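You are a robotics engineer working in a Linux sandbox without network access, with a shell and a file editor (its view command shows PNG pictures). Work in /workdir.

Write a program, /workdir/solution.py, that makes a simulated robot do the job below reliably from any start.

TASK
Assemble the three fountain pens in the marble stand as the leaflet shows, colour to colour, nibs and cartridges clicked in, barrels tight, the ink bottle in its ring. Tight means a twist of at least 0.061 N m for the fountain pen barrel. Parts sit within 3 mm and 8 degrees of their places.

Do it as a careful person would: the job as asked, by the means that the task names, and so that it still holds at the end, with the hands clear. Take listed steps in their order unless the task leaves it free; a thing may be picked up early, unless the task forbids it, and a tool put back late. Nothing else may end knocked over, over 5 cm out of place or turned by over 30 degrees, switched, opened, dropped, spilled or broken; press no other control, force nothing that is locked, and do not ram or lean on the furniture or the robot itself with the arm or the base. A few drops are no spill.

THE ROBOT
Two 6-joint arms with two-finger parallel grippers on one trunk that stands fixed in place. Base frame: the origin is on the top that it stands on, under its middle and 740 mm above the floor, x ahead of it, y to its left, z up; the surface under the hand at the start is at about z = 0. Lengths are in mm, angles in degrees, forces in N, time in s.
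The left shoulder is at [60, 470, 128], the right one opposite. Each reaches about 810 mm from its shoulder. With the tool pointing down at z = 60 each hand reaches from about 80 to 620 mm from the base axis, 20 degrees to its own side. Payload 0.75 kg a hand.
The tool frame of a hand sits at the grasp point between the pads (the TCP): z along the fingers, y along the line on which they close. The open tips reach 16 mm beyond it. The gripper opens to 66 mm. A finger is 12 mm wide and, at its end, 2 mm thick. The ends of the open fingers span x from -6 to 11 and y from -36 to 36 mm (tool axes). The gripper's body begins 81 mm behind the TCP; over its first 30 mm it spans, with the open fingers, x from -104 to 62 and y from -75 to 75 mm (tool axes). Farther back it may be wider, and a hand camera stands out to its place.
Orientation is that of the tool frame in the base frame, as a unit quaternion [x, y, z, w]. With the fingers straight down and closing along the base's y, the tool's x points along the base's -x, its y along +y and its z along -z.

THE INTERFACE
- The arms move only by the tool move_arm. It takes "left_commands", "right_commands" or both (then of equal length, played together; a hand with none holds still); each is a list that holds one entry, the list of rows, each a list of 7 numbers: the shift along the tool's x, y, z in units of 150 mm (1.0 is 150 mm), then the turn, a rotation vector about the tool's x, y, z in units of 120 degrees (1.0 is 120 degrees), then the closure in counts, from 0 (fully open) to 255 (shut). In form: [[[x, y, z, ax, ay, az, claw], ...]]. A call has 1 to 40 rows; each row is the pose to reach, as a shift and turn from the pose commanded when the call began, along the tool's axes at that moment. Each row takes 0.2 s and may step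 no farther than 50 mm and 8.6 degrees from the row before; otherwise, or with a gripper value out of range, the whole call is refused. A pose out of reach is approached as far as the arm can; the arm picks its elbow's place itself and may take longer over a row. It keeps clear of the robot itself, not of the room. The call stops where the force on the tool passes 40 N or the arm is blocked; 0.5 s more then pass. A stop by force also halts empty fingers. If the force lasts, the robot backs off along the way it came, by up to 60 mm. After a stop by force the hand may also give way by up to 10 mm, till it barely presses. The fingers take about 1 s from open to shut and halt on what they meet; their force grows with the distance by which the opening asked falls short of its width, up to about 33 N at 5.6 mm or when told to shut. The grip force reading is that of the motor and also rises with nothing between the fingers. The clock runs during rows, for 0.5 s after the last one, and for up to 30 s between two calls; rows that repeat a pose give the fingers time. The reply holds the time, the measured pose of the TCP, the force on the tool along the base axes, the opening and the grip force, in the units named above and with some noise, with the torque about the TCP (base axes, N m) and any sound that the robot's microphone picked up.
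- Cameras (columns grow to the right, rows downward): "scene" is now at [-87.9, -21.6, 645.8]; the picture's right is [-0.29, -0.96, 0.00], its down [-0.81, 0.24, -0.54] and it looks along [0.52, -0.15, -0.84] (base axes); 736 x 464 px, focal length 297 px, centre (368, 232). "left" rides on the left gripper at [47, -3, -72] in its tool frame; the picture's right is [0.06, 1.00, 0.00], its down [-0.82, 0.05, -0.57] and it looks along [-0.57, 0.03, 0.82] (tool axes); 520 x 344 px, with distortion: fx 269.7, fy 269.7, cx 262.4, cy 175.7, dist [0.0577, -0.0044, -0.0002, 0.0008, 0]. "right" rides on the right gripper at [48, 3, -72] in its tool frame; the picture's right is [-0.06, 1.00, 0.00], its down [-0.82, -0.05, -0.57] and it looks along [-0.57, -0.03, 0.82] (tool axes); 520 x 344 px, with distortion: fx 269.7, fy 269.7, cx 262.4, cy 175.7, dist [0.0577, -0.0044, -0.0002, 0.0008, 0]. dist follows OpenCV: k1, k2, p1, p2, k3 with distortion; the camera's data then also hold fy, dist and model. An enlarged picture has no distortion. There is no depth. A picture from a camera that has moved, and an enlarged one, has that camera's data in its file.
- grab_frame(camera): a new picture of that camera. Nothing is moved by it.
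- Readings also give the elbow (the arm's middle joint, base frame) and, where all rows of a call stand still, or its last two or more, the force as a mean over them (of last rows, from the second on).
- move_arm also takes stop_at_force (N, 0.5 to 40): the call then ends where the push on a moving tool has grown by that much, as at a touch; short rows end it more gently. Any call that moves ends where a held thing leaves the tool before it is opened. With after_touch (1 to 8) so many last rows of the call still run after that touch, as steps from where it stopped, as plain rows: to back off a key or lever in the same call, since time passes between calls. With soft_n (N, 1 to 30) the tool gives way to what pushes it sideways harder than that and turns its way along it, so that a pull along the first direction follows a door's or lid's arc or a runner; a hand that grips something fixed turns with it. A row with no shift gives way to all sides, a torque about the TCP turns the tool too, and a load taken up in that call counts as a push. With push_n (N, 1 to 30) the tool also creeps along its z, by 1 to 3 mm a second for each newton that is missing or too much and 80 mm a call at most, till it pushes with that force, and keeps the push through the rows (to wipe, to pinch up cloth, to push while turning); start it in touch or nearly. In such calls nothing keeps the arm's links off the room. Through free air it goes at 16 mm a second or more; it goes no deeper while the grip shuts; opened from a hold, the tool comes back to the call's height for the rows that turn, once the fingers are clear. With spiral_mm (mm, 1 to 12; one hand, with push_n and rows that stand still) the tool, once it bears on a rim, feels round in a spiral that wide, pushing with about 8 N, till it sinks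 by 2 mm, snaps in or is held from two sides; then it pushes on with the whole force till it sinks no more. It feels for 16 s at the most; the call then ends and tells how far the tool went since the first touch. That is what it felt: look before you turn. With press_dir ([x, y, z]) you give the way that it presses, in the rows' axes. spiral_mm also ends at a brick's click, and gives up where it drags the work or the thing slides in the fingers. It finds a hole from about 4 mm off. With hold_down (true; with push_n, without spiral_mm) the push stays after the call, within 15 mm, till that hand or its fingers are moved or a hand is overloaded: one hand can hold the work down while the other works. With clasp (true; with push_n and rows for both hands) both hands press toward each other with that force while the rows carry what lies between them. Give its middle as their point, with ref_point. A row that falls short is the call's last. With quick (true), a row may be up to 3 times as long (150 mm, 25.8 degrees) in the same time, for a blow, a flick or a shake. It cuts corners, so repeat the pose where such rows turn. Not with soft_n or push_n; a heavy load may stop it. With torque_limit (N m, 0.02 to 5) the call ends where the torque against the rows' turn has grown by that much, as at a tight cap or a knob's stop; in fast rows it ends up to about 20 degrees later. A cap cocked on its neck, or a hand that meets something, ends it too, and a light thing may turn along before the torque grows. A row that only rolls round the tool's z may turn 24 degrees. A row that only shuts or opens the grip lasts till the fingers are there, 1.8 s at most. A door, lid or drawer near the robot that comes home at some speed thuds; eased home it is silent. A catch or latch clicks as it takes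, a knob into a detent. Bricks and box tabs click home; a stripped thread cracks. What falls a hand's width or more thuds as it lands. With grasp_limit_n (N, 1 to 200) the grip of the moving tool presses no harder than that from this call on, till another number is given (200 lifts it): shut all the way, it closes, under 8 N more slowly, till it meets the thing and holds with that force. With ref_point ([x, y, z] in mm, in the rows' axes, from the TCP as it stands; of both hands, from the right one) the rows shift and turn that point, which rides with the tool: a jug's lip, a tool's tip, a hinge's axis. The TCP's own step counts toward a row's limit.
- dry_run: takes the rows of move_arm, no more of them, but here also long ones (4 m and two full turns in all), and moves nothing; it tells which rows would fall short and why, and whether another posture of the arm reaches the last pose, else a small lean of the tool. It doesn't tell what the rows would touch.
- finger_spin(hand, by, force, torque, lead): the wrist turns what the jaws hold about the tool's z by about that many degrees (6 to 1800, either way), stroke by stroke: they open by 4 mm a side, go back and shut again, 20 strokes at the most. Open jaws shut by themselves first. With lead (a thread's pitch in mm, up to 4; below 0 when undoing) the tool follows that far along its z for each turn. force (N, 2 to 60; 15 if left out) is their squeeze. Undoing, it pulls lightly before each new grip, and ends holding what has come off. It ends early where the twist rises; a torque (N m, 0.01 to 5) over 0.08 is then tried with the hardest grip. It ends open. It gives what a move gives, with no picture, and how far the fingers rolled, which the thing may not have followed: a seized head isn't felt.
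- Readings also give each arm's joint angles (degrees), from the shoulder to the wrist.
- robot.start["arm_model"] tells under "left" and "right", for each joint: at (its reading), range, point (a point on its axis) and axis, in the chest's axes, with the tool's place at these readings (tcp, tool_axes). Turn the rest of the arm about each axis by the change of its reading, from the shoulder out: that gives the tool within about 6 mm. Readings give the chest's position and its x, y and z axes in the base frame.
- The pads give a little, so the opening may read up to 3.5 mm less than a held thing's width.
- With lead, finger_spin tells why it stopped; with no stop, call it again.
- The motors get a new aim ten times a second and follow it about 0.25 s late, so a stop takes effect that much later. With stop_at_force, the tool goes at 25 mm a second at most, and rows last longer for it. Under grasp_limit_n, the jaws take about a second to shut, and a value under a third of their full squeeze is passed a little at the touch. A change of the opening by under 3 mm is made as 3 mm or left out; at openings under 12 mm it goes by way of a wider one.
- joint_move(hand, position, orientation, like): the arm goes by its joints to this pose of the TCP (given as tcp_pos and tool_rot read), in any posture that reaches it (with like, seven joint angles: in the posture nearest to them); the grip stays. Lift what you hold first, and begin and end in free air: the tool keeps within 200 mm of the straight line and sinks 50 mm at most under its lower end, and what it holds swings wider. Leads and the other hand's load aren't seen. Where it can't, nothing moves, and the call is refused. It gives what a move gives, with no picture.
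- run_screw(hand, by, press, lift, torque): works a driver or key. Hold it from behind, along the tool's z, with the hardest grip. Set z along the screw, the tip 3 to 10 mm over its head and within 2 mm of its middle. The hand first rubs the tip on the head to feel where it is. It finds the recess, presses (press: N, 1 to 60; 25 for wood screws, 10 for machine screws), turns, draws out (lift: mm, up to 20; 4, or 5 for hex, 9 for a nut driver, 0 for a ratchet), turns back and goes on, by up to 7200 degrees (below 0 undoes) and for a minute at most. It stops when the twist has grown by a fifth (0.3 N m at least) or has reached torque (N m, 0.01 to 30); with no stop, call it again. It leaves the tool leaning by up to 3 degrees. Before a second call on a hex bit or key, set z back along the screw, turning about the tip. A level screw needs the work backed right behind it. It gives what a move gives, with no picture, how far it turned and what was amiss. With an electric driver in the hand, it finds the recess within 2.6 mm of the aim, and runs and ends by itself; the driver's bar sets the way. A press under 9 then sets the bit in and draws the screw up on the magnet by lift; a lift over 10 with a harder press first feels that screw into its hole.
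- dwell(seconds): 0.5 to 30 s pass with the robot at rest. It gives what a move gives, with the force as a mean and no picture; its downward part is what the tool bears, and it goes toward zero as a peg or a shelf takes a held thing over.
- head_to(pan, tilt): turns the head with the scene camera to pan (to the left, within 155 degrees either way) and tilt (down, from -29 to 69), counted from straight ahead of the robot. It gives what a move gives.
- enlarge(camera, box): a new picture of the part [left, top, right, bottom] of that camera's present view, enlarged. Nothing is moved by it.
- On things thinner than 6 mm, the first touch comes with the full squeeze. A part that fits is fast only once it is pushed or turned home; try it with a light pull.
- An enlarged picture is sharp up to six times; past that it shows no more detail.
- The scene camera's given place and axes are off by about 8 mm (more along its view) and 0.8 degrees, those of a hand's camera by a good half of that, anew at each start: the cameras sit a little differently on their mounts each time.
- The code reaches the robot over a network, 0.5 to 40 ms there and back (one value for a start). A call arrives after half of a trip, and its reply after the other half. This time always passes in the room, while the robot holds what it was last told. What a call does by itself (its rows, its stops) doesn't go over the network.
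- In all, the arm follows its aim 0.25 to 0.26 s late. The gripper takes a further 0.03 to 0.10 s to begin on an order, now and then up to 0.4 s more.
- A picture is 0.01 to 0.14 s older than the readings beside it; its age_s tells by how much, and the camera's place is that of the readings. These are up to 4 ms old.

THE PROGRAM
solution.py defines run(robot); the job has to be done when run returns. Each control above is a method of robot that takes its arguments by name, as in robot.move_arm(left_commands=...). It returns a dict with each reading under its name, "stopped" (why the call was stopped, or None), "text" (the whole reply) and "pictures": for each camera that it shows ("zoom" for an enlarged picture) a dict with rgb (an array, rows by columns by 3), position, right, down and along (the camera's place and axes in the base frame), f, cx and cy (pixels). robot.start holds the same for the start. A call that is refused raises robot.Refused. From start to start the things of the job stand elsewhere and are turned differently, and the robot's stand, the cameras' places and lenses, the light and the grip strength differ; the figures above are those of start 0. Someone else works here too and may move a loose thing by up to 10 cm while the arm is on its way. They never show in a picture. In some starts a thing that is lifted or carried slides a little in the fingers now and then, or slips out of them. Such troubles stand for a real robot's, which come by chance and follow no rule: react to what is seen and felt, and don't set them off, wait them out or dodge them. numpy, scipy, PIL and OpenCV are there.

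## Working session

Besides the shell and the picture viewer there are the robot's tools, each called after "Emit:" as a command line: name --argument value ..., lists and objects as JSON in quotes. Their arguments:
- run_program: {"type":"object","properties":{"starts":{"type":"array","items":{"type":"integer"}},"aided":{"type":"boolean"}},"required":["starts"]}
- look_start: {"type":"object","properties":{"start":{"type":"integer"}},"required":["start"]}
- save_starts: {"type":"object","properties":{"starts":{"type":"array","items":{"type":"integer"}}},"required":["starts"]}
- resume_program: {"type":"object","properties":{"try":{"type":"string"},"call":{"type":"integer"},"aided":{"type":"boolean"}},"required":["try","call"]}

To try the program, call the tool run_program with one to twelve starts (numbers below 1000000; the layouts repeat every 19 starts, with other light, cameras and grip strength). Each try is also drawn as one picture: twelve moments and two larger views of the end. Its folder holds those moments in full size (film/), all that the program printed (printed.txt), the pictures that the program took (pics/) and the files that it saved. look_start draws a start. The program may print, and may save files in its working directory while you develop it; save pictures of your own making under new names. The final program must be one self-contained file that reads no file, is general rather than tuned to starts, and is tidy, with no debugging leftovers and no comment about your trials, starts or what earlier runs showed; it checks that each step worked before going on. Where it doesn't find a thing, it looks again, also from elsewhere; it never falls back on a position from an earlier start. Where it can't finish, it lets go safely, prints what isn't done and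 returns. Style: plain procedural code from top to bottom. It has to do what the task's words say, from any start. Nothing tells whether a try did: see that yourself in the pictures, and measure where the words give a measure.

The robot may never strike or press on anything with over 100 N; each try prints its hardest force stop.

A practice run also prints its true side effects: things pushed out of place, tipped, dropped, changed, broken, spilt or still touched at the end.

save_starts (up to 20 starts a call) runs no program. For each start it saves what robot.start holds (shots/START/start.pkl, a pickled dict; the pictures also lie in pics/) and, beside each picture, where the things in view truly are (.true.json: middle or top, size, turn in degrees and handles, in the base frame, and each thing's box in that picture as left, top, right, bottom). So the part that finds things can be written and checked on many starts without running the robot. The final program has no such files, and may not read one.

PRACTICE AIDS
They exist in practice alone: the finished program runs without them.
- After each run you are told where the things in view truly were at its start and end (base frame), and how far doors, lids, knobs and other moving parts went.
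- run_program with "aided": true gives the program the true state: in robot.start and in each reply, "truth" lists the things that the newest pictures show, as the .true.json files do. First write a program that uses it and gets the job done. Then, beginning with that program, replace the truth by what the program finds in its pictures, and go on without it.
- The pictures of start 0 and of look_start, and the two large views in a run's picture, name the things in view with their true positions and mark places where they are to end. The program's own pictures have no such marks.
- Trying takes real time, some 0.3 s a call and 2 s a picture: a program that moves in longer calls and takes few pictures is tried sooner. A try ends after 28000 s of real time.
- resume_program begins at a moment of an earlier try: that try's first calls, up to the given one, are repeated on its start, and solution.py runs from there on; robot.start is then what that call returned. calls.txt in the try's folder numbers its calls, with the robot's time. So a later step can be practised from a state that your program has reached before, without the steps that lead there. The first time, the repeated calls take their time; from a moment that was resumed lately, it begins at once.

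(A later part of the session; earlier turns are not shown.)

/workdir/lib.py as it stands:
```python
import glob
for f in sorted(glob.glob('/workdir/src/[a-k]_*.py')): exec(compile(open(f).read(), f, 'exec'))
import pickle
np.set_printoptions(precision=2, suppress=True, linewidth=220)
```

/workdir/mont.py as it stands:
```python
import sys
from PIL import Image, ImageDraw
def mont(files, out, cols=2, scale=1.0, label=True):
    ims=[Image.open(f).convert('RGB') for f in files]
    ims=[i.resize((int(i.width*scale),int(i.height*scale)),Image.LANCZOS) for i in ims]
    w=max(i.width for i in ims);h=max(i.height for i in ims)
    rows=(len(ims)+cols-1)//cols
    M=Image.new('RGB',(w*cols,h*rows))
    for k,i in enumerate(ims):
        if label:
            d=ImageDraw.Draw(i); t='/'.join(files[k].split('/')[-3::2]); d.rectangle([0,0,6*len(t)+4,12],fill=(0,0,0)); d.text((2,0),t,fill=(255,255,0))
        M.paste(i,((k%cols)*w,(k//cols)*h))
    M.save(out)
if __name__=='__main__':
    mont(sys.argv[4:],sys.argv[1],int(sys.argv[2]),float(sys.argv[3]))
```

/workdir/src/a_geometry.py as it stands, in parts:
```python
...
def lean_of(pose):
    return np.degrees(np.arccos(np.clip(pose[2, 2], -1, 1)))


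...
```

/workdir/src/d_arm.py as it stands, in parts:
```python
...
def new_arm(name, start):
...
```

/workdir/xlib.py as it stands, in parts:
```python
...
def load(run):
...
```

```bash
cd /workdir; cat src/dbg.py src/x0.py src/x1.py t4.py
```

```text
# ---- development aids
import pickle, time, os
np.set_printoptions(precision=2, suppress=True, linewidth=220)
DBG = {'n': 0, 'log': [], 'fits': [], 'truth': None}
_fit = fit
def fit(views, expected, spread, start, stages=STAGES):
    r = _fit(views, expected, spread, start, stages)
    DBG['fits'].append(r); picture, shape, blockers = views[-1]
    if DBG.get('draw', True):
        im = np.clip(picture['rgb'], 0, 255).astype(np.uint8).copy()
        m = in_picture(picture, outline(shape, r['pose'], blockers), r['pose'], False)
        if len(m['point']):
            m = find_edges(picture, m, 2, True); miss = misfit(picture, m, r['pose'])[0]
            for p, ok in zip(m['pixel'], (np.abs(miss) < 1) & (m['clear'] > .3)):
                cv2.circle(im, (int(p[0] * 8), int(p[1] * 8)), 5, (0, 255, 0) if ok else (255, 0, 255), -1, cv2.LINE_AA, 3)
        cv2.putText(im, '%d c%d m%.2f L%d' % (len(DBG['fits']), DBG['n'], r['match'], r['length']), (4, 16), 0, .5, (255, 255, 255), 2)
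        cv2.putText(im, '%d c%d m%.2f L%d' % (len(DBG['fits']), DBG['n'], r['match'], r['length']), (4, 16), 0, .5, (0, 0, 0), 1)
        cv2.imwrite('fit_%03d.jpg' % len(DBG['fits']), im[:, :, ::-1])
    return r
class Spy:
    def __init__(s, robot): s.r = robot; s.start = robot.start; s.Refused = robot.Refused; DBG['truth'] = robot.start.get('truth')
    def __getattr__(s, name):
        def call(**k):
            r = getattr(s.r, name)(**k); DBG['n'] += 1
            if 'truth' in r: DBG['truth'] = r['truth']
            DBG['log'].append(dict(name=name, args=k, r={a: b for a, b in r.items() if a != 'pictures'}, pics={c: {a: b for a, b in p.items() if a != 'rgb'} for c, p in r.get('pictures', {}).items()}))
            if r.get('stopped'): print('   [%d] stop: %s' % (DBG['n'], r['stopped']))
            return r
        return call
def true_of(name, near):
    T = DBG['truth']; T = T['things'] if isinstance(T, dict) else T
    c = [t for t in T if name in t['name']]
    if not c: return None
    t = min(c, key=lambda t: norm(np.array(t['centre']) - near)); return t['centre'], t['yaw'], t['tilt']
def save(cell, tag):
    pickle.dump({k: v for k, v in cell.items() if k not in ('robot', 'now')}, open('cell_%s.pkl' % tag, 'wb')); pickle.dump(DBG['log'], open('log.pkl', 'wb')); print('saved', tag, 'call', DBG['n'])
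def extra(r):
    return [l for l in r['text'].split('\n') if not l.startswith(('left_', 'right_', 'chest', 'head', 'clock'))]
_measure = measure
def measure(cell, arm, shape, expected, spread, blockers):
    n = len(DBG.setdefault('pics', [])); r = _measure(cell, arm, shape, expected, spread, blockers); t = [t for t in cell['things'] if t['shape'] is shape]
    if t and DBG.get('dump', True):
        t = t[0]; c = apply(t['pose'], [0, 0, 30])
        pickle.dump(dict(kind=t['kind'], colour=t['colour'], held=t is arm['load'], shots=DBG['pics'][n:], expected=expected, spread=spread, blockers=blockers, result=r['pose'], match=r['match'], camera=tool_pose(cell, arm) @ arm['mount'], mount=arm['mount'], truth=DBG['truth']), open('m_%03d.pkl' % len(DBG['fits']), 'wb'))
    return r
_prepare = prepare
def prepare(shot):
    DBG.setdefault('pics', []).append(shot); return _prepare(shot)
def down(p, yaw, tilt=0): return shift(*p) @ turn(z=yaw) @ turn(y=180 + tilt)
HEIGHT = dict(cap=58, nib=64, cartridge=38, barrel=77, bottle=53)
def setup(robot, saved=None):
    robot = Spy(robot); cell = {'robot': robot, 'now': robot.start, 'things': []}
    if saved:
        cell.update(pickle.load(open('/workdir/runs/' + saved, 'rb')))
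        for t in cell['things']:
            if t['kind'] != 'stand': t['shape'] = part_shape(t['kind'], t['colour'])
    else: cell['arms'] = [new_arm(n, robot.start) for n in ('left', 'right')]
    return cell
def add(cell, kind, c, p, yaw=0):
    t = {'kind': kind, 'colour': c, 'pose': shift(*p) @ turn(z=yaw), 'shape': stand_shape() if kind == 'stand' else part_shape(kind, c)}; cell['things'].append(t); return t
def get(cell, kind, c=None): return [t for t in cell['things'] if t['kind'] == kind and c in (None, t['colour'])][0]
def rep(tag, t, pose=None):
    pose = t['pose'] if pose is None else pose; c = apply(pose, [0, 0, HEIGHT.get(t['kind'], 48) / 2]); r = DBG['fits'][-1] if DBG['fits'] else {'match': 0}
    print(tag, '#%d m%.2f' % (len(DBG['fits']), r['match']), c, 'yaw %.1f lean' % np.degrees(np.arctan2(pose[1, 0], pose[0, 0])), np.degrees(pose[:2, 2]), 'true', true_of(t['kind'] if t['kind'] != 'cap' else 'pen cap', c))
def go(cell, arm, b, z=200):
    s = tool_pose(cell, arm); a = s.copy(); a[2, 3] = max(z, a[2, 3]); c = b.copy(); c[2, 3] = max(z, c[2, 3])
    qa, qc = joints(arm, a), joints(arm, c); n = int(max(np.abs(qc - qa).max() / 3.5, norm(a[:3, 3] - c[:3, 3]) / 20)) + 1
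    follow(cell, arm, straight(s, a, 20) + [a] + [links(arm, qa + (qc - qa) * k / n)[2] for k in range(1, n + 1)] + [c] + straight(c, b, 12))
def state(cell, arm):
    r = cell['now']; h = arm['name']; return 'z %.1f cmd %s F %s T %s w %.1f g %.1f %s' % (tool_pose(cell, arm)[2, 3], arm['aim'][:3, 3] - read_pose(r, arm)[:3, 3], np.array(r[h + '_force']), np.array(r[h + '_torque']), r[h + '_width'], r[h + '_grasp_force'], [e for e in extra(r) if 'joints allow' not in e])
def descend(cell, arm, pose, step=4):
    z = tool_pose(cell, arm)[2, 3] - pose[2, 3]
    while z > 0: z = max(0, z - step); move(cell, arm, shift(z=z) @ pose)
def up(cell, arm, z): move(cell, arm, shift(z=z) @ tool_pose(cell, arm), 6)
def pick(cell, arm, t, psi, zg, tilt=0, wide=36, limit=200, px=-3):
    def G(): return t['pose'] @ turn(z=psi) @ shift(z=zg) @ turn(y=180 + tilt) @ shift(px, 0, -10)
    set_jaws(cell, arm, 60); go(cell, arm, shift(z=55) @ G()); ok = look(cell, arm, t, [8, 8, 1, 1.5, 1.5, 8]); rep('seen', t)
    set_jaws(cell, arm, wide); move(cell, arm, shift(z=30) @ G()); look(cell, arm, t, [3, 3, 1, 1.5, 1.5, 4]); rep('seen', t)
    descend(cell, arm, G(), 10); move(cell, arm, G()); print('lack', lack(cell, arm, G())); look(cell, arm, t, [3, 3, 1, 1.5, 1.5, 4]); rep('seen', t)
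    t['grip'] = inv(tool_pose(cell, arm)) @ t['pose']; print('before', to_twist(turn(y=180 + tilt) @ t['grip'] @ turn(z=psi)))
    set_jaws(cell, arm, 0, grasp_limit_n=limit); print('shut', state(cell, arm)); arm['load'] = t
    g = to_twist(turn(y=180 + tilt) @ t['grip'] @ turn(z=psi)); g[[1, 3, 5]] = 0; t['grip'] = turn(y=-180 - tilt) @ from_twist(g) @ turn(z=-psi)
    up(cell, arm, 70); look_at_load(cell, arm, [2, .5, 2, 1, 3, 2]); print('after', to_twist(turn(y=180 + tilt) @ t['grip'] @ turn(z=psi)), state(cell, arm)); rep('held', t, tool_pose(cell, arm) @ t['grip'])
def calibrate(cell, arm, views):
    st = get(cell, 'stand')
    for yaw, tilt in views:
        R = down((0, 0, 0), yaw, tilt); p = st['pose'][:3, 3] + [0, 0, 24] - apply(R, [-30, 0, 110])
        go(cell, arm, shift(*p) @ R); look(cell, arm, st, [8, 8, .3, .1, .1, 3]); rep('stand', st); print('   ', arm['error'], np.sqrt(np.diag(arm['spread']))[:6])

def show(cell, arm, other, t, tag):
    side = arm['side']; c = np.array([270, 0, 230.]); yaw = 90 * side
    R = down((0, 0, 0), yaw, -45); go(cell, other, shift(*(c - apply(R @ other['mount'], [0, -25, 150]))) @ R, 260)
    for k, (y, lean) in enumerate(((-yaw, -10), (-yaw, -45), (-yaw, -75))):
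        R = down((0, 0, 0), y, lean); mid = apply(t['grip'], [0, 0, HEIGHT[t['kind']] / 2]); go(cell, arm, shift(*(c - apply(R, mid))) @ R, 240)
        T = inv(tool_pose(cell, other) @ other['mount']) @ tool_pose(cell, arm) @ t['grip']
        p = hand_picture(cell, other, apply(T, [[0, 0, 0], [0, 0, HEIGHT[t['kind']]]]), 10); pickle.dump((p, T), open('show_%s_%d.pkl' % (tag, k), 'wb')); cv2.imwrite('show_%s_%d.png' % (tag, k), p['rgb'][:, :, ::-1].astype(np.uint8))
    go(cell, arm, down(c + [0, 60 * side, 30], -yaw), 260); go(cell, other, down((300, 470 * other['side'], 280), 0), 260)
def insert(cell, arm, t, target, ht, psi, start, steps, step=2, fmax=25):
    def goal(z): return target['pose'] @ shift(z=ht + z) @ turn(z=psi) @ inv(t['grip'])
    go(cell, arm, goal(start + 8) @ shift(x=-22), 230); look(cell, arm, target, [5, 5, .5, 1, 1, 3]); rep('target', target)
    look_at_load(cell, arm, [1, .3, 1, .5, 1.5, 1]); rep('held', t, tool_pose(cell, arm) @ t['grip'])
    move(cell, arm, goal(start + 5)); move(cell, arm, goal(start + 2)); move(cell, arm, goal(start)); cell['robot'].grab_frame(camera=arm['name']); rep('held', t, tool_pose(cell, arm) @ t['grip'])
    tip = t['grip'][:3, 3]
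    for k in range(steps):
        z = -lack(cell, arm, goal(0), tip)[2]; move(cell, arm, goal(z - step - max(0, start - step * k - z - 2) * 0 - (min(12, max(0, z - (start - step * k))))))
        print(lack(cell, arm, goal(0), tip), state(cell, arm))
        if cell['now']['stopped'] or cell['now'][arm['name'] + '_force'][2] > fmax or extra(cell['now']) and 'heard' in str(extra(cell['now'])): break
    cell['robot'].grab_frame(camera=arm['name']); t['pose'] = tool_pose(cell, arm) @ t['grip']; rep('in', t)
def release(cell, arm, w=36):
    relax(cell, arm); print('unloaded', state(cell, arm)); set_jaws(cell, arm, w); arm['load'] = None; up(cell, arm, 45)
def run(robot):
    cell = setup(robot, '016_start14/cell_a.pkl'); L, R = cell['arms']; b = get(cell, 'barrel', YELLOW)
    def tr():
        cell['robot'].grab_frame(camera='right'); a = true_of('barrel', [210, 8, 130]); c = true_of('pen cap', [210, 8, 50])[1]; return a[0][2], a[1] - c, true_of('nib', [210, 8, 50])[1] - c, c, true_of('stand', [210, 8, 50])[1]
    def roll(deg, per, **k):
        n = int(np.ceil(abs(deg) / per)); return play(cell, R, [R['aim'] @ turn(z=deg * (i + 1) / n) for i in range(n)], **k)
    def lead(): return (joints(R, R['aim']) - joints(R, read_pose(cell['now'], R)))[5]
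    for g in (8, 12, 16, 20, 25, 30, 200):
        set_jaws(cell, R, 26); set_jaws(cell, R, 0, grasp_limit_n=g); roll(10, 3); T = []; s = []
        for k in range(7): roll(4, 2); T.append((cell['now']['right_torque'][2], lead(), cell['now']['right_grasp_force'])); s += [e for e in extra(cell['now']) if 'allow' not in e]
        print(g, np.mean(T, 0), np.std(T, 0), tr(), s)
    set_jaws(cell, R, 26); roll(10, 3); T = []
    for k in range(7): roll(4, 2); T.append((cell['now']['right_torque'][2], lead()))
    print('free', np.mean(T, 0), np.std(T, 0))
    for g in (8, 12, 16, 20, 25, 30, 200):
        set_jaws(cell, R, 26); set_jaws(cell, R, 0, grasp_limit_n=g); roll(-10, 3); T = []; s = []
        for k in range(4): roll(-4, 2); T.append((cell['now']['right_torque'][2], lead(), cell['now']['right_grasp_force'])); s += [e for e in extra(cell['now']) if 'allow' not in e]
        print('undo', g, np.mean(T, 0), tr(), s)
from lib import *
import glob,sys
def cap(d,c):
    r,ch,chz,rm,rb,zb=d
    return joined([lathe([(0,0,c),(r-ch,0,c),(r,chz,c),(r,58,c),(rm-.5,58,c)],6,(1,2,3),True),lathe([(rm+.3,58,c),(rm,58,c),(rb,zb,c),(rb,40,c)],creases=(1,2))])
def nib(d,c):
    zg,r0,r1,r2,r3,z3,rt,zt,rk,rb,zb,z2=d
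    return lathe([(0,0,BRASS),(.2,0,BRASS),(.2,zg,BLACK),(r0,zg,BLACK),(r1,z2,c),(r2,z2,c),(r3,z3,c),(rt,z3,BLACK),(rt,zt,BLACK),(rk,64,BLACK),(rb,zb,c),(rb,52,c)][2:],creases=(4,7))
def cart(d,c):
    r0,z0,r,z1,z2,z3,r3=d
    return lathe([(0,0,c),(r0,0,c),(r,z0,c),(r,z1,WHITE),(r,z2,c),(r,z3,c),(r3,38,c),(0,38,c)],creases=(1,6))
def barrel(d,c):
    r0,za,zb,r1,r2,z2,r3,z3,r4=d
    return lathe([(6,0,c),(r0,0,c),(r0,za,BRASS),(r0,zb,c),(r1,25,c),(r2,z2,c),(r3,z3,c),(r4,77,c),(0,77,c)],creases=(7,))
K=dict(cap=(cap,[7.9,1.5,1.5,6.55,5.6,57]),nib=(nib,[20,4.4,5.4,7.9,7.4,52,5.5,63,4.8,3.9,63,42]),cartridge=(cart,[2.3,3.5,3.6,30,34.5,36,2.8]),barrel=(barrel,[7.7,.5,3,7.7,7.67,50,6.6,74,4.55]))
SH=dict(cap=('010_start14','cap',RED),nib=('010_start14','nib',YELLOW),cartridge=('013_start14','cart',YELLOW),barrel=('014_start14','barrel',YELLOW))
def bundle(f,D,V,stages,iters):
    D=np.array(D,float); D0=D.copy(); n=len(D)
    for it in range(iters):
        H=np.eye(n)/1.0; b=H@(D0-D); keep=[]; cache={}
        for v in V:
            if v['c'] not in cache:
                S=f(D,v['c']); dS=[]
                for k in range(n):
                    for e in(1e-4,-1e-4):
                        d=D.copy(); d[k]+=e; E=f(d,v['c'])['edges']
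                        if E.shape==S['edges'].shape: break
                    dS.append((E[:,:3]-S['edges'][:,:3])/e)
                cache[v['c']]=S,np.stack(dS,-1)
            S,dS=cache[v['c']]
            r=fit([(v['pic'],S,v['B'])],v['T0'],v['S'],v['T'],stages); v['T']=r['pose']; v['m']=r['match']
            mm,fine=stages[-1]; m=in_picture(v['pic'],outline(S,v['T'],v['B']),v['T'],not fine); reach=max(2,round(mm*v['pic']['f']/apply(v['T'],[0,0,40])[2])); m=find_edges(v['pic'],m,reach,fine)
            res,J=misfit(v['pic'],m,v['T']); J=np.c_[J,np.einsum('ij,ijk->ik',J[:,:3],dS[m['index']])]; sc=max(.7,reach*.4); w=m['clear']*m['weight']/(sc+res**2/sc)**2
            A=J.T@(J*w[:,None]); c=J.T@(w*res); pr=inv(v['S']); A[:6,:6]+=pr; c[:6]-=pr@to_twist(inv(v['T0'])@v['T'])
            Kk=np.linalg.solve(A[:6,:6],A[:6,6:]); H+=A[6:,6:]-A[6:,:6]@Kk; b+=c[6:]-Kk.T@c[:6]; keep.append(Kk)
        dx=np.linalg.solve(H,b); D+=dx
        for v,Kk in zip(V,keep): v['T']=v['T']@from_twist(-Kk@dx)
    print(D,'sd',np.sqrt(np.diag(inv(H))),'m',np.array([v['m'] for v in V])); return D
def draw(pic,S,T,B):
    im=np.clip(pic['rgb'],0,255).astype(np.uint8).copy(); m=in_picture(pic,outline(S,T,B),T,False); m=find_edges(pic,m,2,True); miss=misfit(pic,m,T)[0]
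    for p,ok in zip(m['pixel'],(np.abs(miss)<1)&(m['clear']>.3)): cv2.circle(im,(int(p[0]*8),int(p[1]*8)),5,(0,255,0) if ok else (255,0,255),-1,cv2.LINE_AA,3)
    u=int(np.clip(m['pixel'][:,0].mean()-110,0,300)); return im[:,u:u+220]
if __name__=='__main__':
  rows=[]
  for kind,(f,D) in K.items():
    run,tag,c=SH[kind]; V=[]
    for k in range(3):
        p,T=pickle.load(open(f'runs/{run}/show_{tag}_{k}.pkl','rb')); sp=np.diag(np.array([6,6,6,3,3,3.])**2); S=f(D,c)
        T1=slide_onto(p,S,T,NOTHING,60); V.append(dict(pic=p,c=c,T0=T,T=fit([(p,S,NOTHING)],T,sp,T1)['pose'],S=sp,B=NOTHING))
    for g in sorted(glob.glob('runs/01[34]*/m_*.pkl')):
        m=pickle.load(open(g,'rb'))
        if m['kind']==kind: V.append(dict(pic=prepare(m['shots'][-1]),c=m['colour'],T0=m['expected'],T=m['result'],S=m['spread'],B=m['blockers']))
    print(kind); D=bundle(f,D,V,((1,False),(.6,True)),3); D=bundle(f,D,V,((.4,True),),3); D=bundle(f,D,V,((.25,True),),3)
    ims=[draw(v['pic'],f(D,v['c']),v['T'],v['B']) for v in V[:8]]; rows.append(np.hstack(ims+[0*ims[0]]*(8-len(ims))))
  cv2.imwrite('tmp/a.png',np.vstack(rows)[:,:,::-1])
```

```bash
cd /workdir; sed -i 's/\[2.3,3.5,3.6,30,34.5,36,2.8\]/[2.3,3.4,3.6,30.1,34.4,36.1,2.8]/; s/\[7.7,.5,3,7.7,7.67,50,6.6,74,4.55\]/[7.7,.6,3.0,7.7,7.67,50.1,6.6,74.1,4.55]/' t4.py; time python3 t4.py; ls shots/0 shots/0/pics; cat shots/0/pics/*scene.true.json | head -c 3000
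```

```text
cap
[ 8.02  1.57  1.34  6.61  5.64 57.39] sd [0.03 0.1  0.09 0.18 0.16 0.13] m [0.68 0.6  0.9 ]
[ 8.03  1.56  1.38  6.61  5.79 57.48] sd [0.03 0.1  0.1  0.18 0.17 0.12] m [0.71 0.6  0.9 ]
[ 8.04  1.57  1.4   6.64  5.84 57.57] sd [0.03 0.1  0.1  0.19 0.15 0.12] m [0.72 0.6  0.9 ]
nib
[19.61  4.34  5.43  7.82  7.44 51.96  5.54 62.6   4.82  3.99 63.18 41.87] sd [0.36 0.06 0.06 0.07 0.05 0.12 0.04 0.18 0.04 0.04 0.09 0.19] m [0.82 0.44 0.83 0.95 0.91]
[19.54  4.32  5.42  7.79  7.38 51.92  5.56 62.58  4.82  4.   63.17 41.83] sd [0.34 0.05 0.06 0.06 0.04 0.12 0.04 0.14 0.03 0.03 0.08 0.19] m [0.88 0.48 0.86 0.93 0.88]
[19.55  4.32  5.41  7.75  7.34 51.88  5.55 62.62  4.83  4.   63.17 41.82] sd [0.33 0.05 0.06 0.05 0.04 0.11 0.03 0.11 0.03 0.03 0.07 0.18] m [0.87 0.48 0.86 0.93 0.92]
cartridge
[ 2.29  3.3   3.62 30.91 34.99 36.08  2.95] sd [0.06 0.27 0.02 0.08 0.08 0.21 0.03] m [0.74 0.82 0.85 0.82 0.83 0.83 0.99 0.99 0.82 0.82]
[ 2.31  3.22  3.63 30.96 35.03 36.04  2.95] sd [0.04 0.16 0.02 0.06 0.06 0.15 0.02] m [0.8  0.83 0.81 0.83 0.84 0.8  0.99 0.99 0.82 0.92]
[ 2.32  3.17  3.64 30.95 35.02 35.95  2.94] sd [0.03 0.14 0.01 0.05 0.05 0.12 0.02] m [0.78 0.83 0.82 0.74 0.83 0.81 1.   0.98 0.82 0.84]
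barrel
[ 7.68  0.41  2.85  7.66  7.65 49.82  6.57 73.42  4.83] sd [0.04 0.08 0.08 0.03 0.04 0.77 0.04 0.16 0.03] m [0.74 0.85 0.91 0.83 0.87 0.84 0.8  0.77]
[ 7.71  0.24  2.71  7.66  7.64 49.6   6.6  72.98  4.83] sd [0.03 0.07 0.07 0.02 0.03 0.7  0.03 0.1  0.03] m [0.78 0.85 0.95 0.88 0.9  0.9  0.87 0.83]
[ 7.76  0.08  2.55  7.69  7.66 49.48  6.62 72.95  4.85] sd [0.03 0.06 0.07 0.02 0.03 0.67 0.03 0.09 0.02] m [0.82 0.84 0.94 0.86 0.91 0.89 0.87 0.83]
shots/0:
pics
start.pkl

shots/0/pics:
000_left.json
000_left.png
000_left.true.json
000_right.json
000_right.png
000_right.true.json
000_scene.json
000_scene.png
000_scene.true.json
{"time_s": 0.0, "things": [{"name": "marble pen stand", "centre": [226.0, -106.0, 24.0], "size": [236.0, 84.0, 48.0], "yaw": 169.0, "tilt": 0, "foot_top_z": [0.0, 48.0], "box": [341, 219, 386, 315]}, {"name": "fountain pen cap", "centre": [418.0, 46.0, 29.0], "size": [16.0, 19.0, 58.0], "yaw": -61.0, "tilt": 0, "foot_top_z": [0.0, 58.0], "box": [278, 200, 291, 219]}, {"name": "fountain pen cap", "centre": [136.0, 99.0, 29.0], "size": [16.0, 19.0, 58.0], "yaw": -67.0, "tilt": 0, "foot_top_z": [0.0, 58.0], "box": [268, 313, 284, 329]}, {"name": "fountain pen cap", "centre": [102.0, 194.0, 29.0], "size": [16.0, 19.0, 58.0], "yaw": -6.0, "tilt": 0, "foot_top_z": [0.0, 58.0], "box": [218, 344, 239, 359]}, {"name": "ink bottle", "centre": [392.0, -366.0, 27.0], "size": [44.0, 44.0, 53.0], "yaw": -49.0, "tilt": 0, "foot_top_z": [0.0, 53.0], "box": [427, 176, 445, 198]}, {"name": "nib section", "centre": [404.0, 181.0, 44.0], "size": [16.0, 16.0, 64.0], "yaw": 109.0, "tilt": 0, "foot_top_z": [12.0, 76.0], "box": [221, 213, 230, 223]}, {"name": "ink cartridge", "centre": [119.0, -323.0, 37.0], "size": [7.0, 7.0, 38.0], "yaw": 105.0, "tilt": 0, "foot_top_z":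 [18.0, 56.0], "box": [466, 271, 473, 280]}, {"name": "fountain pen barrel", "centre": [163.0, -265.0, 57.0], "size": [16.0, 16.0, 77.0], "yaw": 105.0, "tilt": 0, "foot_top_z": [18.0, 95.0], "box": [432, 251, 445, 272]}, {"name": "nib section", "centre": [374.0, 266.0, 44.0], "size": [16.0, 16.0, 64.0], "yaw": 109.0, "tilt": 0, "foot_top_z": [12.0, 76.0], "box": [182, 231, 192, 241]}, {"name": "ink cartridge", "centre": [107.0, -279.0, 37.0], "size": [7.0, 7.0, 38.0], "yaw": 105.0, "tilt": 0, "foot_top_z": [18.0, 56.0], "box": [450, 281, 457, 289]}, {"name": "fountain pen barrel", "centre": [174.0, -308.0, 57.0], "size": [16.0, 16.0, 77.0], "yaw": 105.0, "tilt": 0, "foot_top_z": [18.0, 95.0], "box": [447, 242, 461, 263]}, {"name": "nib section", "centre": [389.0, 224.0, 44.0], "size": [16.0, 16.0, 64.0], "yaw": 109.0, "tilt": 0, "foot_top_z": [12.0, 76.0], "box": [201, 222, 211, 232]}, {"name": "ink cartridge", "centre": [96.0, -236.0, 37.0], "size": [7.0, 7.0, 38.0], "yaw": 105.0, "tilt": 0, "foot_top_z": [18.0, 56.0], "box": [433, 291, 440, 299]}, {"name": "fountain pen barrel", "centre": [151.0, -221.0, 57.0], "size": [16.0, 16.0, 77.0], "yaw": 105.0, "tilt": 0, "foot_top_z": [18.0, 95.0], "box": [416, 261, 428, 281]}, {"name": "letter block", "centre": [313.0, 515.0, 21.0], "size": [16.0, 28.0, 33.0], "yaw": -90.0, "tilt": 0, "foot_top_z": [4.0, 37.0], "box": [63, 289, 85, 306]}, {"name": "thumb nut", "centre": [405.0, 540.0, 7.0], "size": [26.0, 26.0, 13.0], "yaw": 90.0, "tilt": 0, "foot_top_z": [0.0, 13.0], "box": [68, 259, 83, 271]}]}
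real	0m12.809s
user	0m19.064s
sys	0m0.836s
```

View /workdir/start0/pics/000_scene.png

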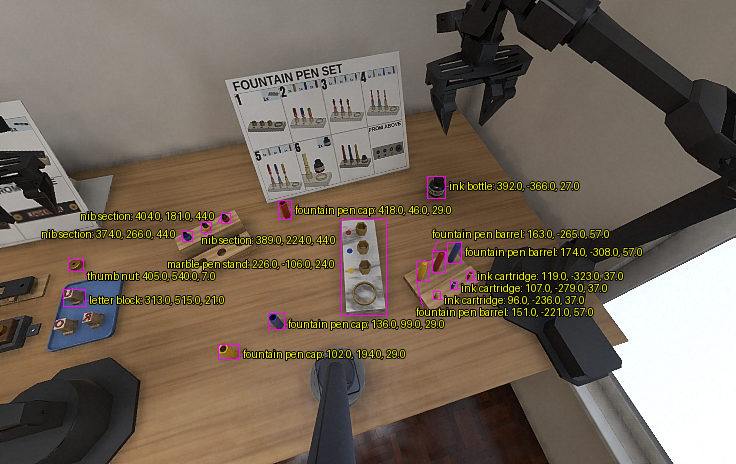

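View /workdir/tmp/a.png

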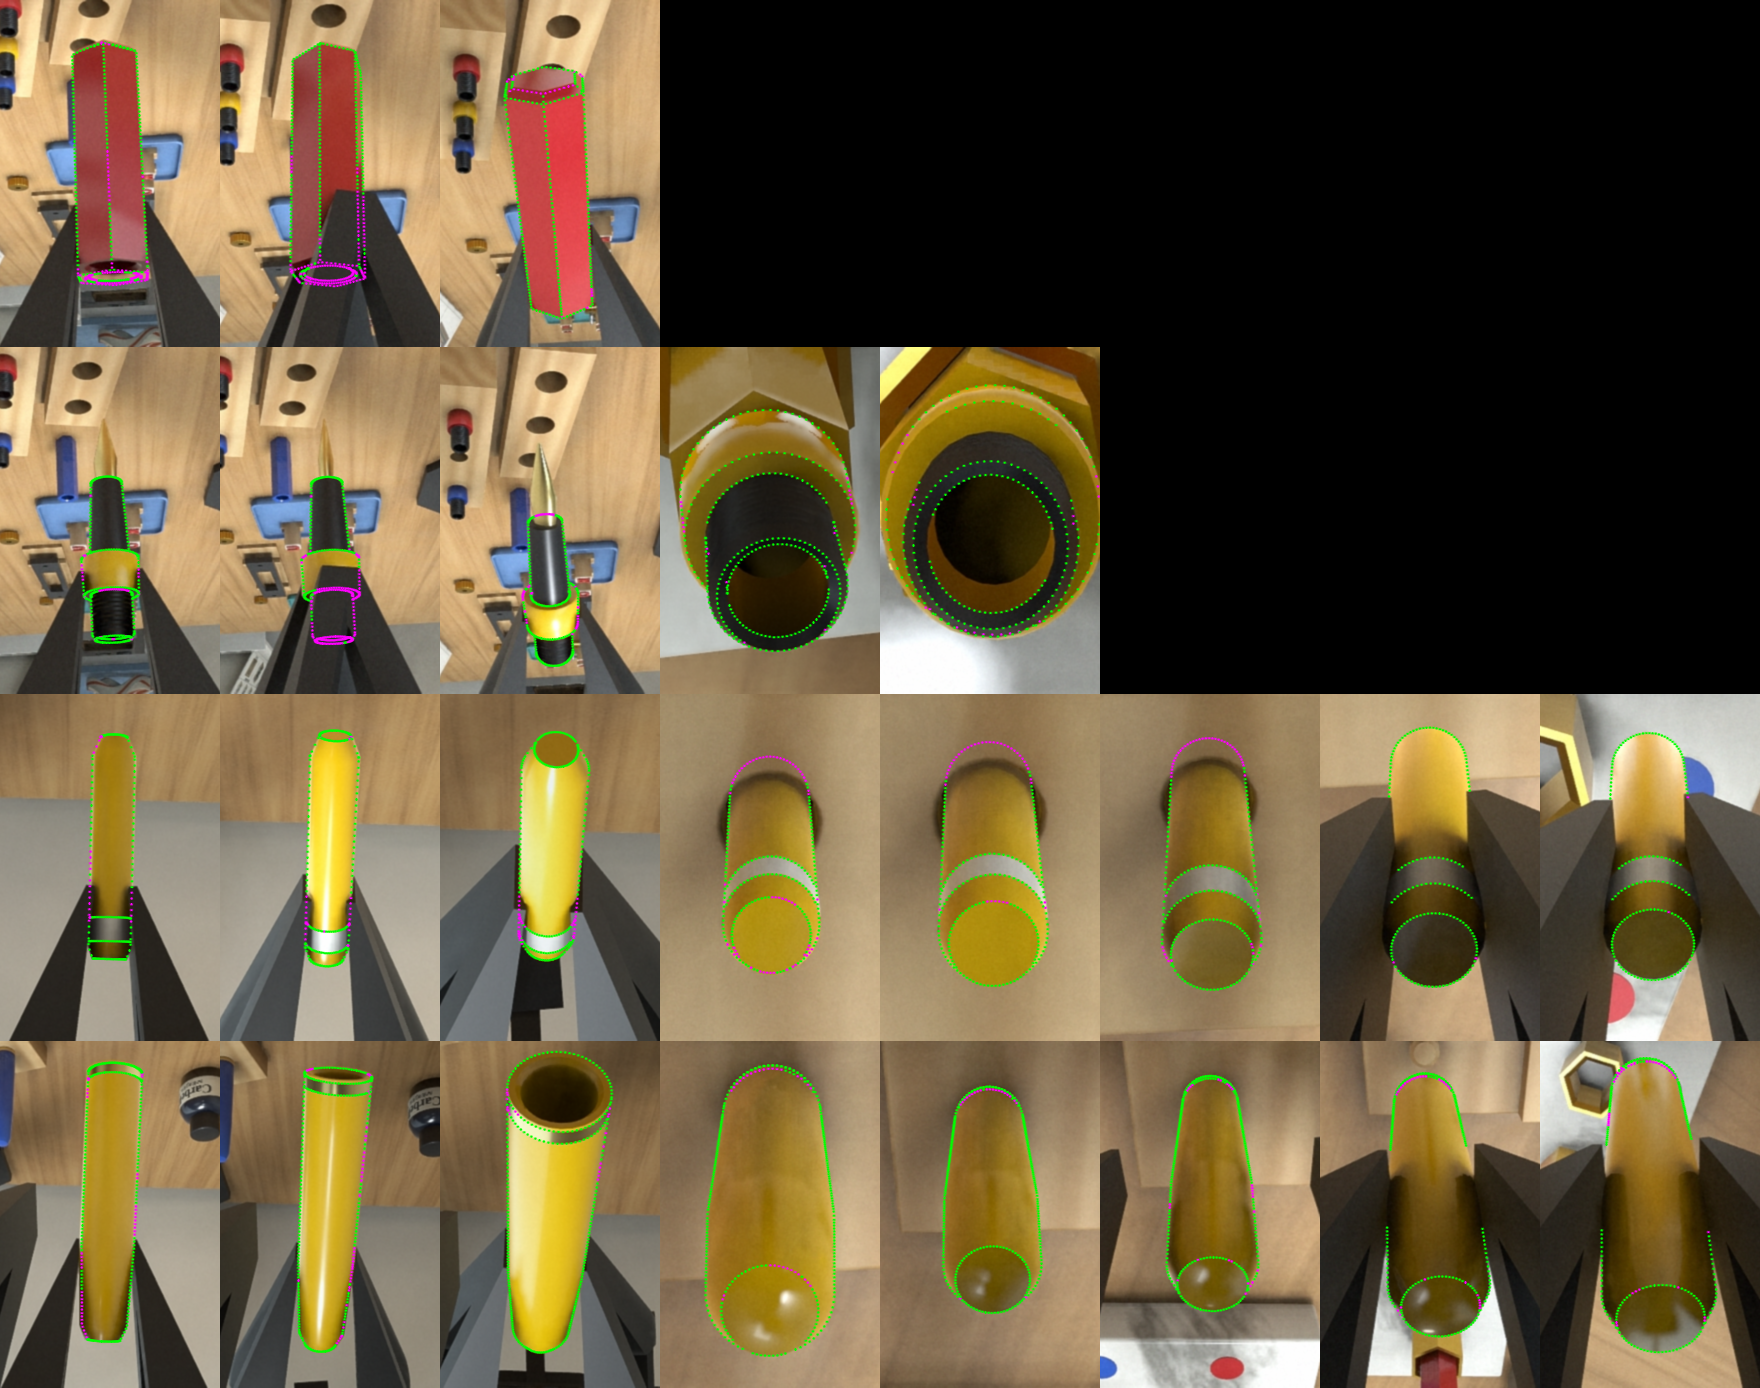

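```bash
cd /workdir; python3 - <<'E'
from lib import *
for s in range(19):
    st=pickle.load(open(f'shots/{s}/start.pkl','rb')); m=st['arm_model']
    a=[new_arm(n,st) for n in('left','right')]
    print(s,[np.round(np.array(m[n]['joints'][0]['point'] if isinstance(m[n],dict) and 'joints' in m[n] else 0)) for n in('left','right')],st['chest position'],st['left_tcp_pos'],st['right_tcp_pos'],[round(lean_of(x['aim'])) for x in a],st['head pan, tilt'],np.round(st['pictures']['scene']['position']),round(st['pictures']['scene']['f']))
E
ls runs/017_start14 runs/017_start14/film; grep -h -i -A3 "dry_run" runs/*/calls.txt | head; python3 mont.py tmp/a.png 3 0.85 shots/{3,7,13,15,17,18}/pics/000_scene.png
```

```text
0 [np.int64(0), np.int64(0)] [0.1, 0.0, 128.0] [395.7, 469.4, 203.5] [285.8, -305.1, 321.7] [179, 179] [-16.7, 57.4] [-88. -22. 646.] 297
1 [np.int64(0), np.int64(0)] [-0.1, 0.1, 128.0] [395.4, 471.0, 237.9] [259.4, -373.0, 242.7] [179, 179] [-7.2, 58.4] [-87.  -9. 644.] 293
2 [np.int64(0), np.int64(0)] [-0.0, 0.1, 128.2] [395.1, 471.1, 202.9] [318.0, -374.0, 341.0] [179, 179] [-8.3, 58.7] [-87. -11. 644.] 359
3 [np.int64(0), np.int64(0)] [-0.0, 0.0, 128.0] [396.0, 469.5, 256.7] [394.5, -409.6, 262.6] [179, 179] [-4.7, 61.5] [-90.  -6. 641.] 354
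4 [np.int64(0), np.int64(0)] [0.2, -0.0, 128.0] [288.0, -3.2, 216.7] [311.1, -279.4, 301.6] [179, 179] [2.7, 56.4] [-84.   4. 647.] 336
5 [np.int64(0), np.int64(0)] [-0.1, -0.0, 128.0] [396.5, 471.0, 257.4] [289.3, -365.9, 261.2] [179, 179] [-4.5, 54.3] [-81.  -6. 650.] 344
6 [np.int64(0), np.int64(0)] [0.1, -0.1, 128.1] [395.0, 469.9, 203.2] [359.5, -380.8, 313.6] [179, 179] [-3.4, 65.5] [-96.  -4. 636.] 360
7 [np.int64(0), np.int64(0)] [-0.0, -0.0, 127.9] [350.3, 37.8, 218.0] [313.2, -277.0, 289.4] [179, 179] [-4.7, 48.7] [-75.  -7. 658.] 295
8 [np.int64(0), np.int64(0)] [-0.0, 0.1, 127.9] [395.0, 469.4, 202.9] [347.2, -472.9, 314.8] [179, 179] [-9.3, 59.1] [-88. -12. 644.] 329
9 [np.int64(0), np.int64(0)] [-0.0, 0.1, 128.1] [347.2, 60.2, 217.7] [335.1, -249.3, 272.1] [179, 179] [6.9, 60.5] [-89.   8. 642.] 378
10 [np.int64(0), np.int64(0)] [0.0, 0.1, 127.9] [286.8, 19.3, 217.8] [275.1, -222.5, 330.3] [179, 179] [-4.3, 50.9] [-78.  -6. 655.] 354
11 [np.int64(0), np.int64(0)] [-0.1, 0.1, 127.8] [395.4, 470.0, 203.4] [365.1, -380.3, 307.2] [179, 179] [-5.1, 66.1] [-97.  -6. 635.] 376
12 [np.int64(0), np.int64(0)] [0.2, 0.1, 128.2] [396.5, 471.0, 284.7] [257.4, -387.5, 289.1] [179, 179] [-14.1, 54.5] [-84. -19. 650.] 290
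13 [np.int64(0), np.int64(0)] [0.0, 0.0, 128.1] [395.3, 470.8, 203.2] [259.4, -395.7, 341.1] [179, 179] [-0.1, 62.7] [-92.  -0. 639.] 330
14 [np.int64(0), np.int64(0)] [-0.0, 0.0, 128.0] [395.1, 469.7, 203.1] [371.2, -455.0, 321.2] [179, 179] [-2.7, 62.2] [-91.  -3. 640.] 350
15 [np.int64(0), np.int64(0)] [0.0, -0.2, 128.2] [287.5, 20.6, 217.7] [314.1, -275.4, 335.3] [179, 179] [5.4, 53.5] [-81.   8. 651.] 372
16 [np.int64(0), np.int64(0)] [-0.1, -0.0, 128.0] [351.5, 30.8, 217.9] [322.9, -407.4, 270.9] [179, 179] [-4.8, 61.4] [-90.  -6. 641.] 305
17 [np.int64(0), np.int64(0)] [-0.1, 0.1, 128.1] [288.6, -0.7, 216.5] [310.6, -482.2, 250.1] [179, 179] [2.3, 68.8] [-100.    2.  632.] 282
18 [np.int64(0), np.int64(0)] [0.1, -0.0, 127.9] [395.6, 469.5, 203.7] [320.6, -269.1, 303.7] [179, 179] [4.4, 56.7] [-84.   6. 647.] 320
runs/017_start14:
calls.txt
film
film.png
pics
printed.txt
solution.py

runs/017_start14/film:
00_527s.png
01_556s.png
02_556s.png
03_586s.png
04_618s.png
05_618s.png
06_652s.png
07_652s.png
08_687s.png
09_724s.png
10_724s.png
11_753s.png
```

View /workdir/tmp/a.png

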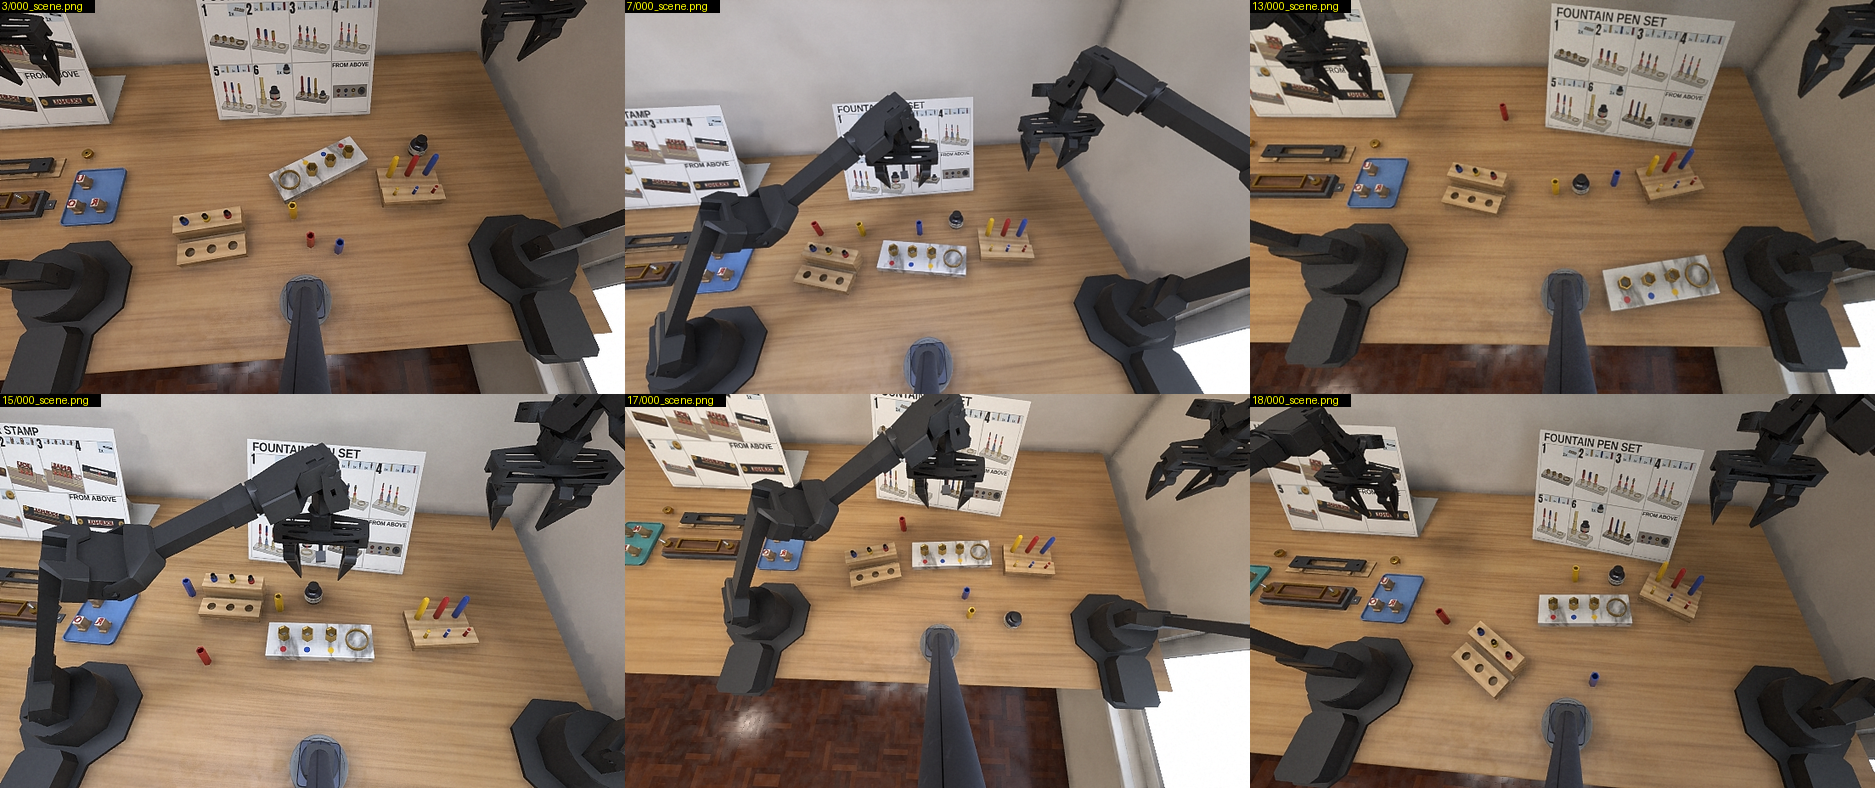

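View /workdir/runs/017_start14/film.png

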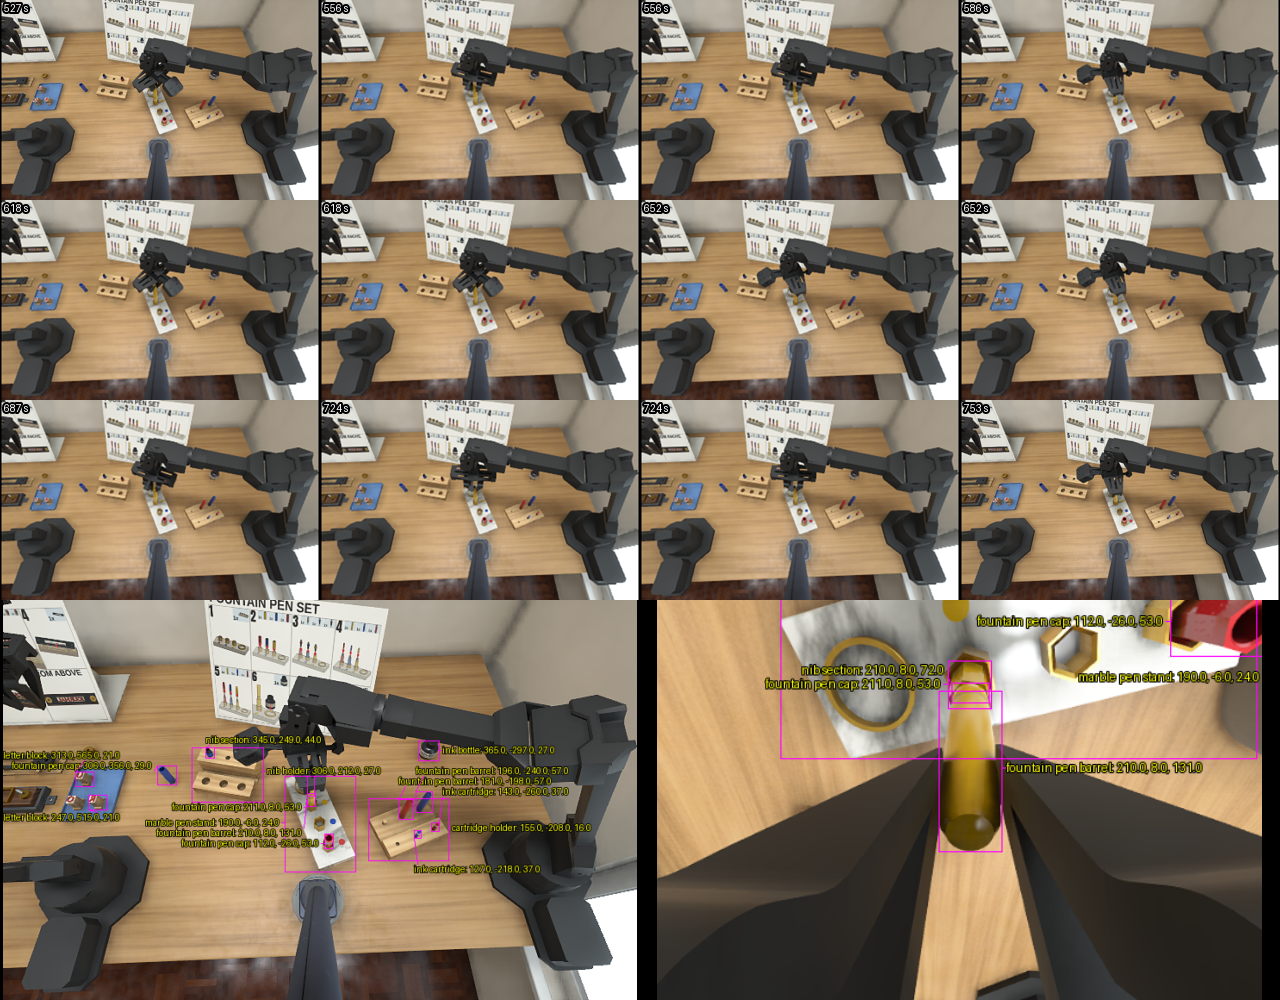

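```bash
cd /workdir; python3 - <<'E'
from lib import *
import json
for s in (0,5,13,17):
    st=pickle.load(open(f'shots/{s}/start.pkl','rb')); m=st['arm_model']; print(json.dumps(m['left'],default=str)[:330])
E
grep -l -i "dry_run" runs/*/solution.py; grep -h -i -B1 -A2 "short" runs/00*/printed.txt | cut -c1-300 | head -20
```

```text
{"at": [0.18, -3.79, 0.0, 99.13, -0.12, 85.45, 0.12], "range": [[-175.0, 175.0], [-104.0, 70.0], [0.0, 0.0], [2.0, 178.0], [-175.0, 175.0], [-105.0, 126.0], [-175.0, 175.0]], "point": [[60.0, 470.0, -48.0], [60.0, 470.0, 0.0], [60.0, 470.0, 0.0], [99.6, 469.9, 303.3], [298.7, 469.3, 284.7], [398.3, 468.9, 275.4], [396.8, 469.2, 
{"at": [-0.14, -3.67, 0.0, 88.7, -0.05, 95.77, -0.2], "range": [[-175.0, 175.0], [-104.0, 70.0], [0.0, 0.0], [2.0, 178.0], [-175.0, 175.0], [-105.0, 126.0], [-175.0, 175.0]], "point": [[60.0, 470.0, -48.0], [60.0, 470.0, 0.0], [60.0, 470.0, 0.0], [100.2, 470.1, 303.2], [299.5, 470.6, 320.5], [399.1, 470.8, 329.2], [397.6, 470.9,
{"at": [-0.14, -3.77, 0.0, 99.2, 0.05, 85.44, -0.13], "range": [[-175.0, 175.0], [-104.0, 70.0], [0.0, 0.0], [2.0, 178.0], [-175.0, 175.0], [-105.0, 126.0], [-175.0, 175.0]], "point": [[60.0, 470.0, -48.0], [60.0, 470.0, 0.0], [60.0, 470.0, 0.0], [99.7, 470.1, 303.3], [298.8, 470.6, 284.4], [398.3, 470.8, 274.9], [396.7, 470.7, 
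{"at": [64.1, 42.46, 0.0, 26.61, -0.03, 111.92, 63.85], "range": [[-175.0, 175.0], [-104.0, 70.0], [0.0, 0.0], [2.0, 178.0], [-175.0, 175.0], [-105.0, 126.0], [-175.0, 175.0]], "point": [[60.0, 470.0, -48.0], [60.0, 470.0, 0.0], [60.0, 470.0, 0.0], [167.6, 248.3, 181.2], [249.2, 80.2, 252.6], [290.0, -3.8, 288.3], [289.3, -2.1, 
```

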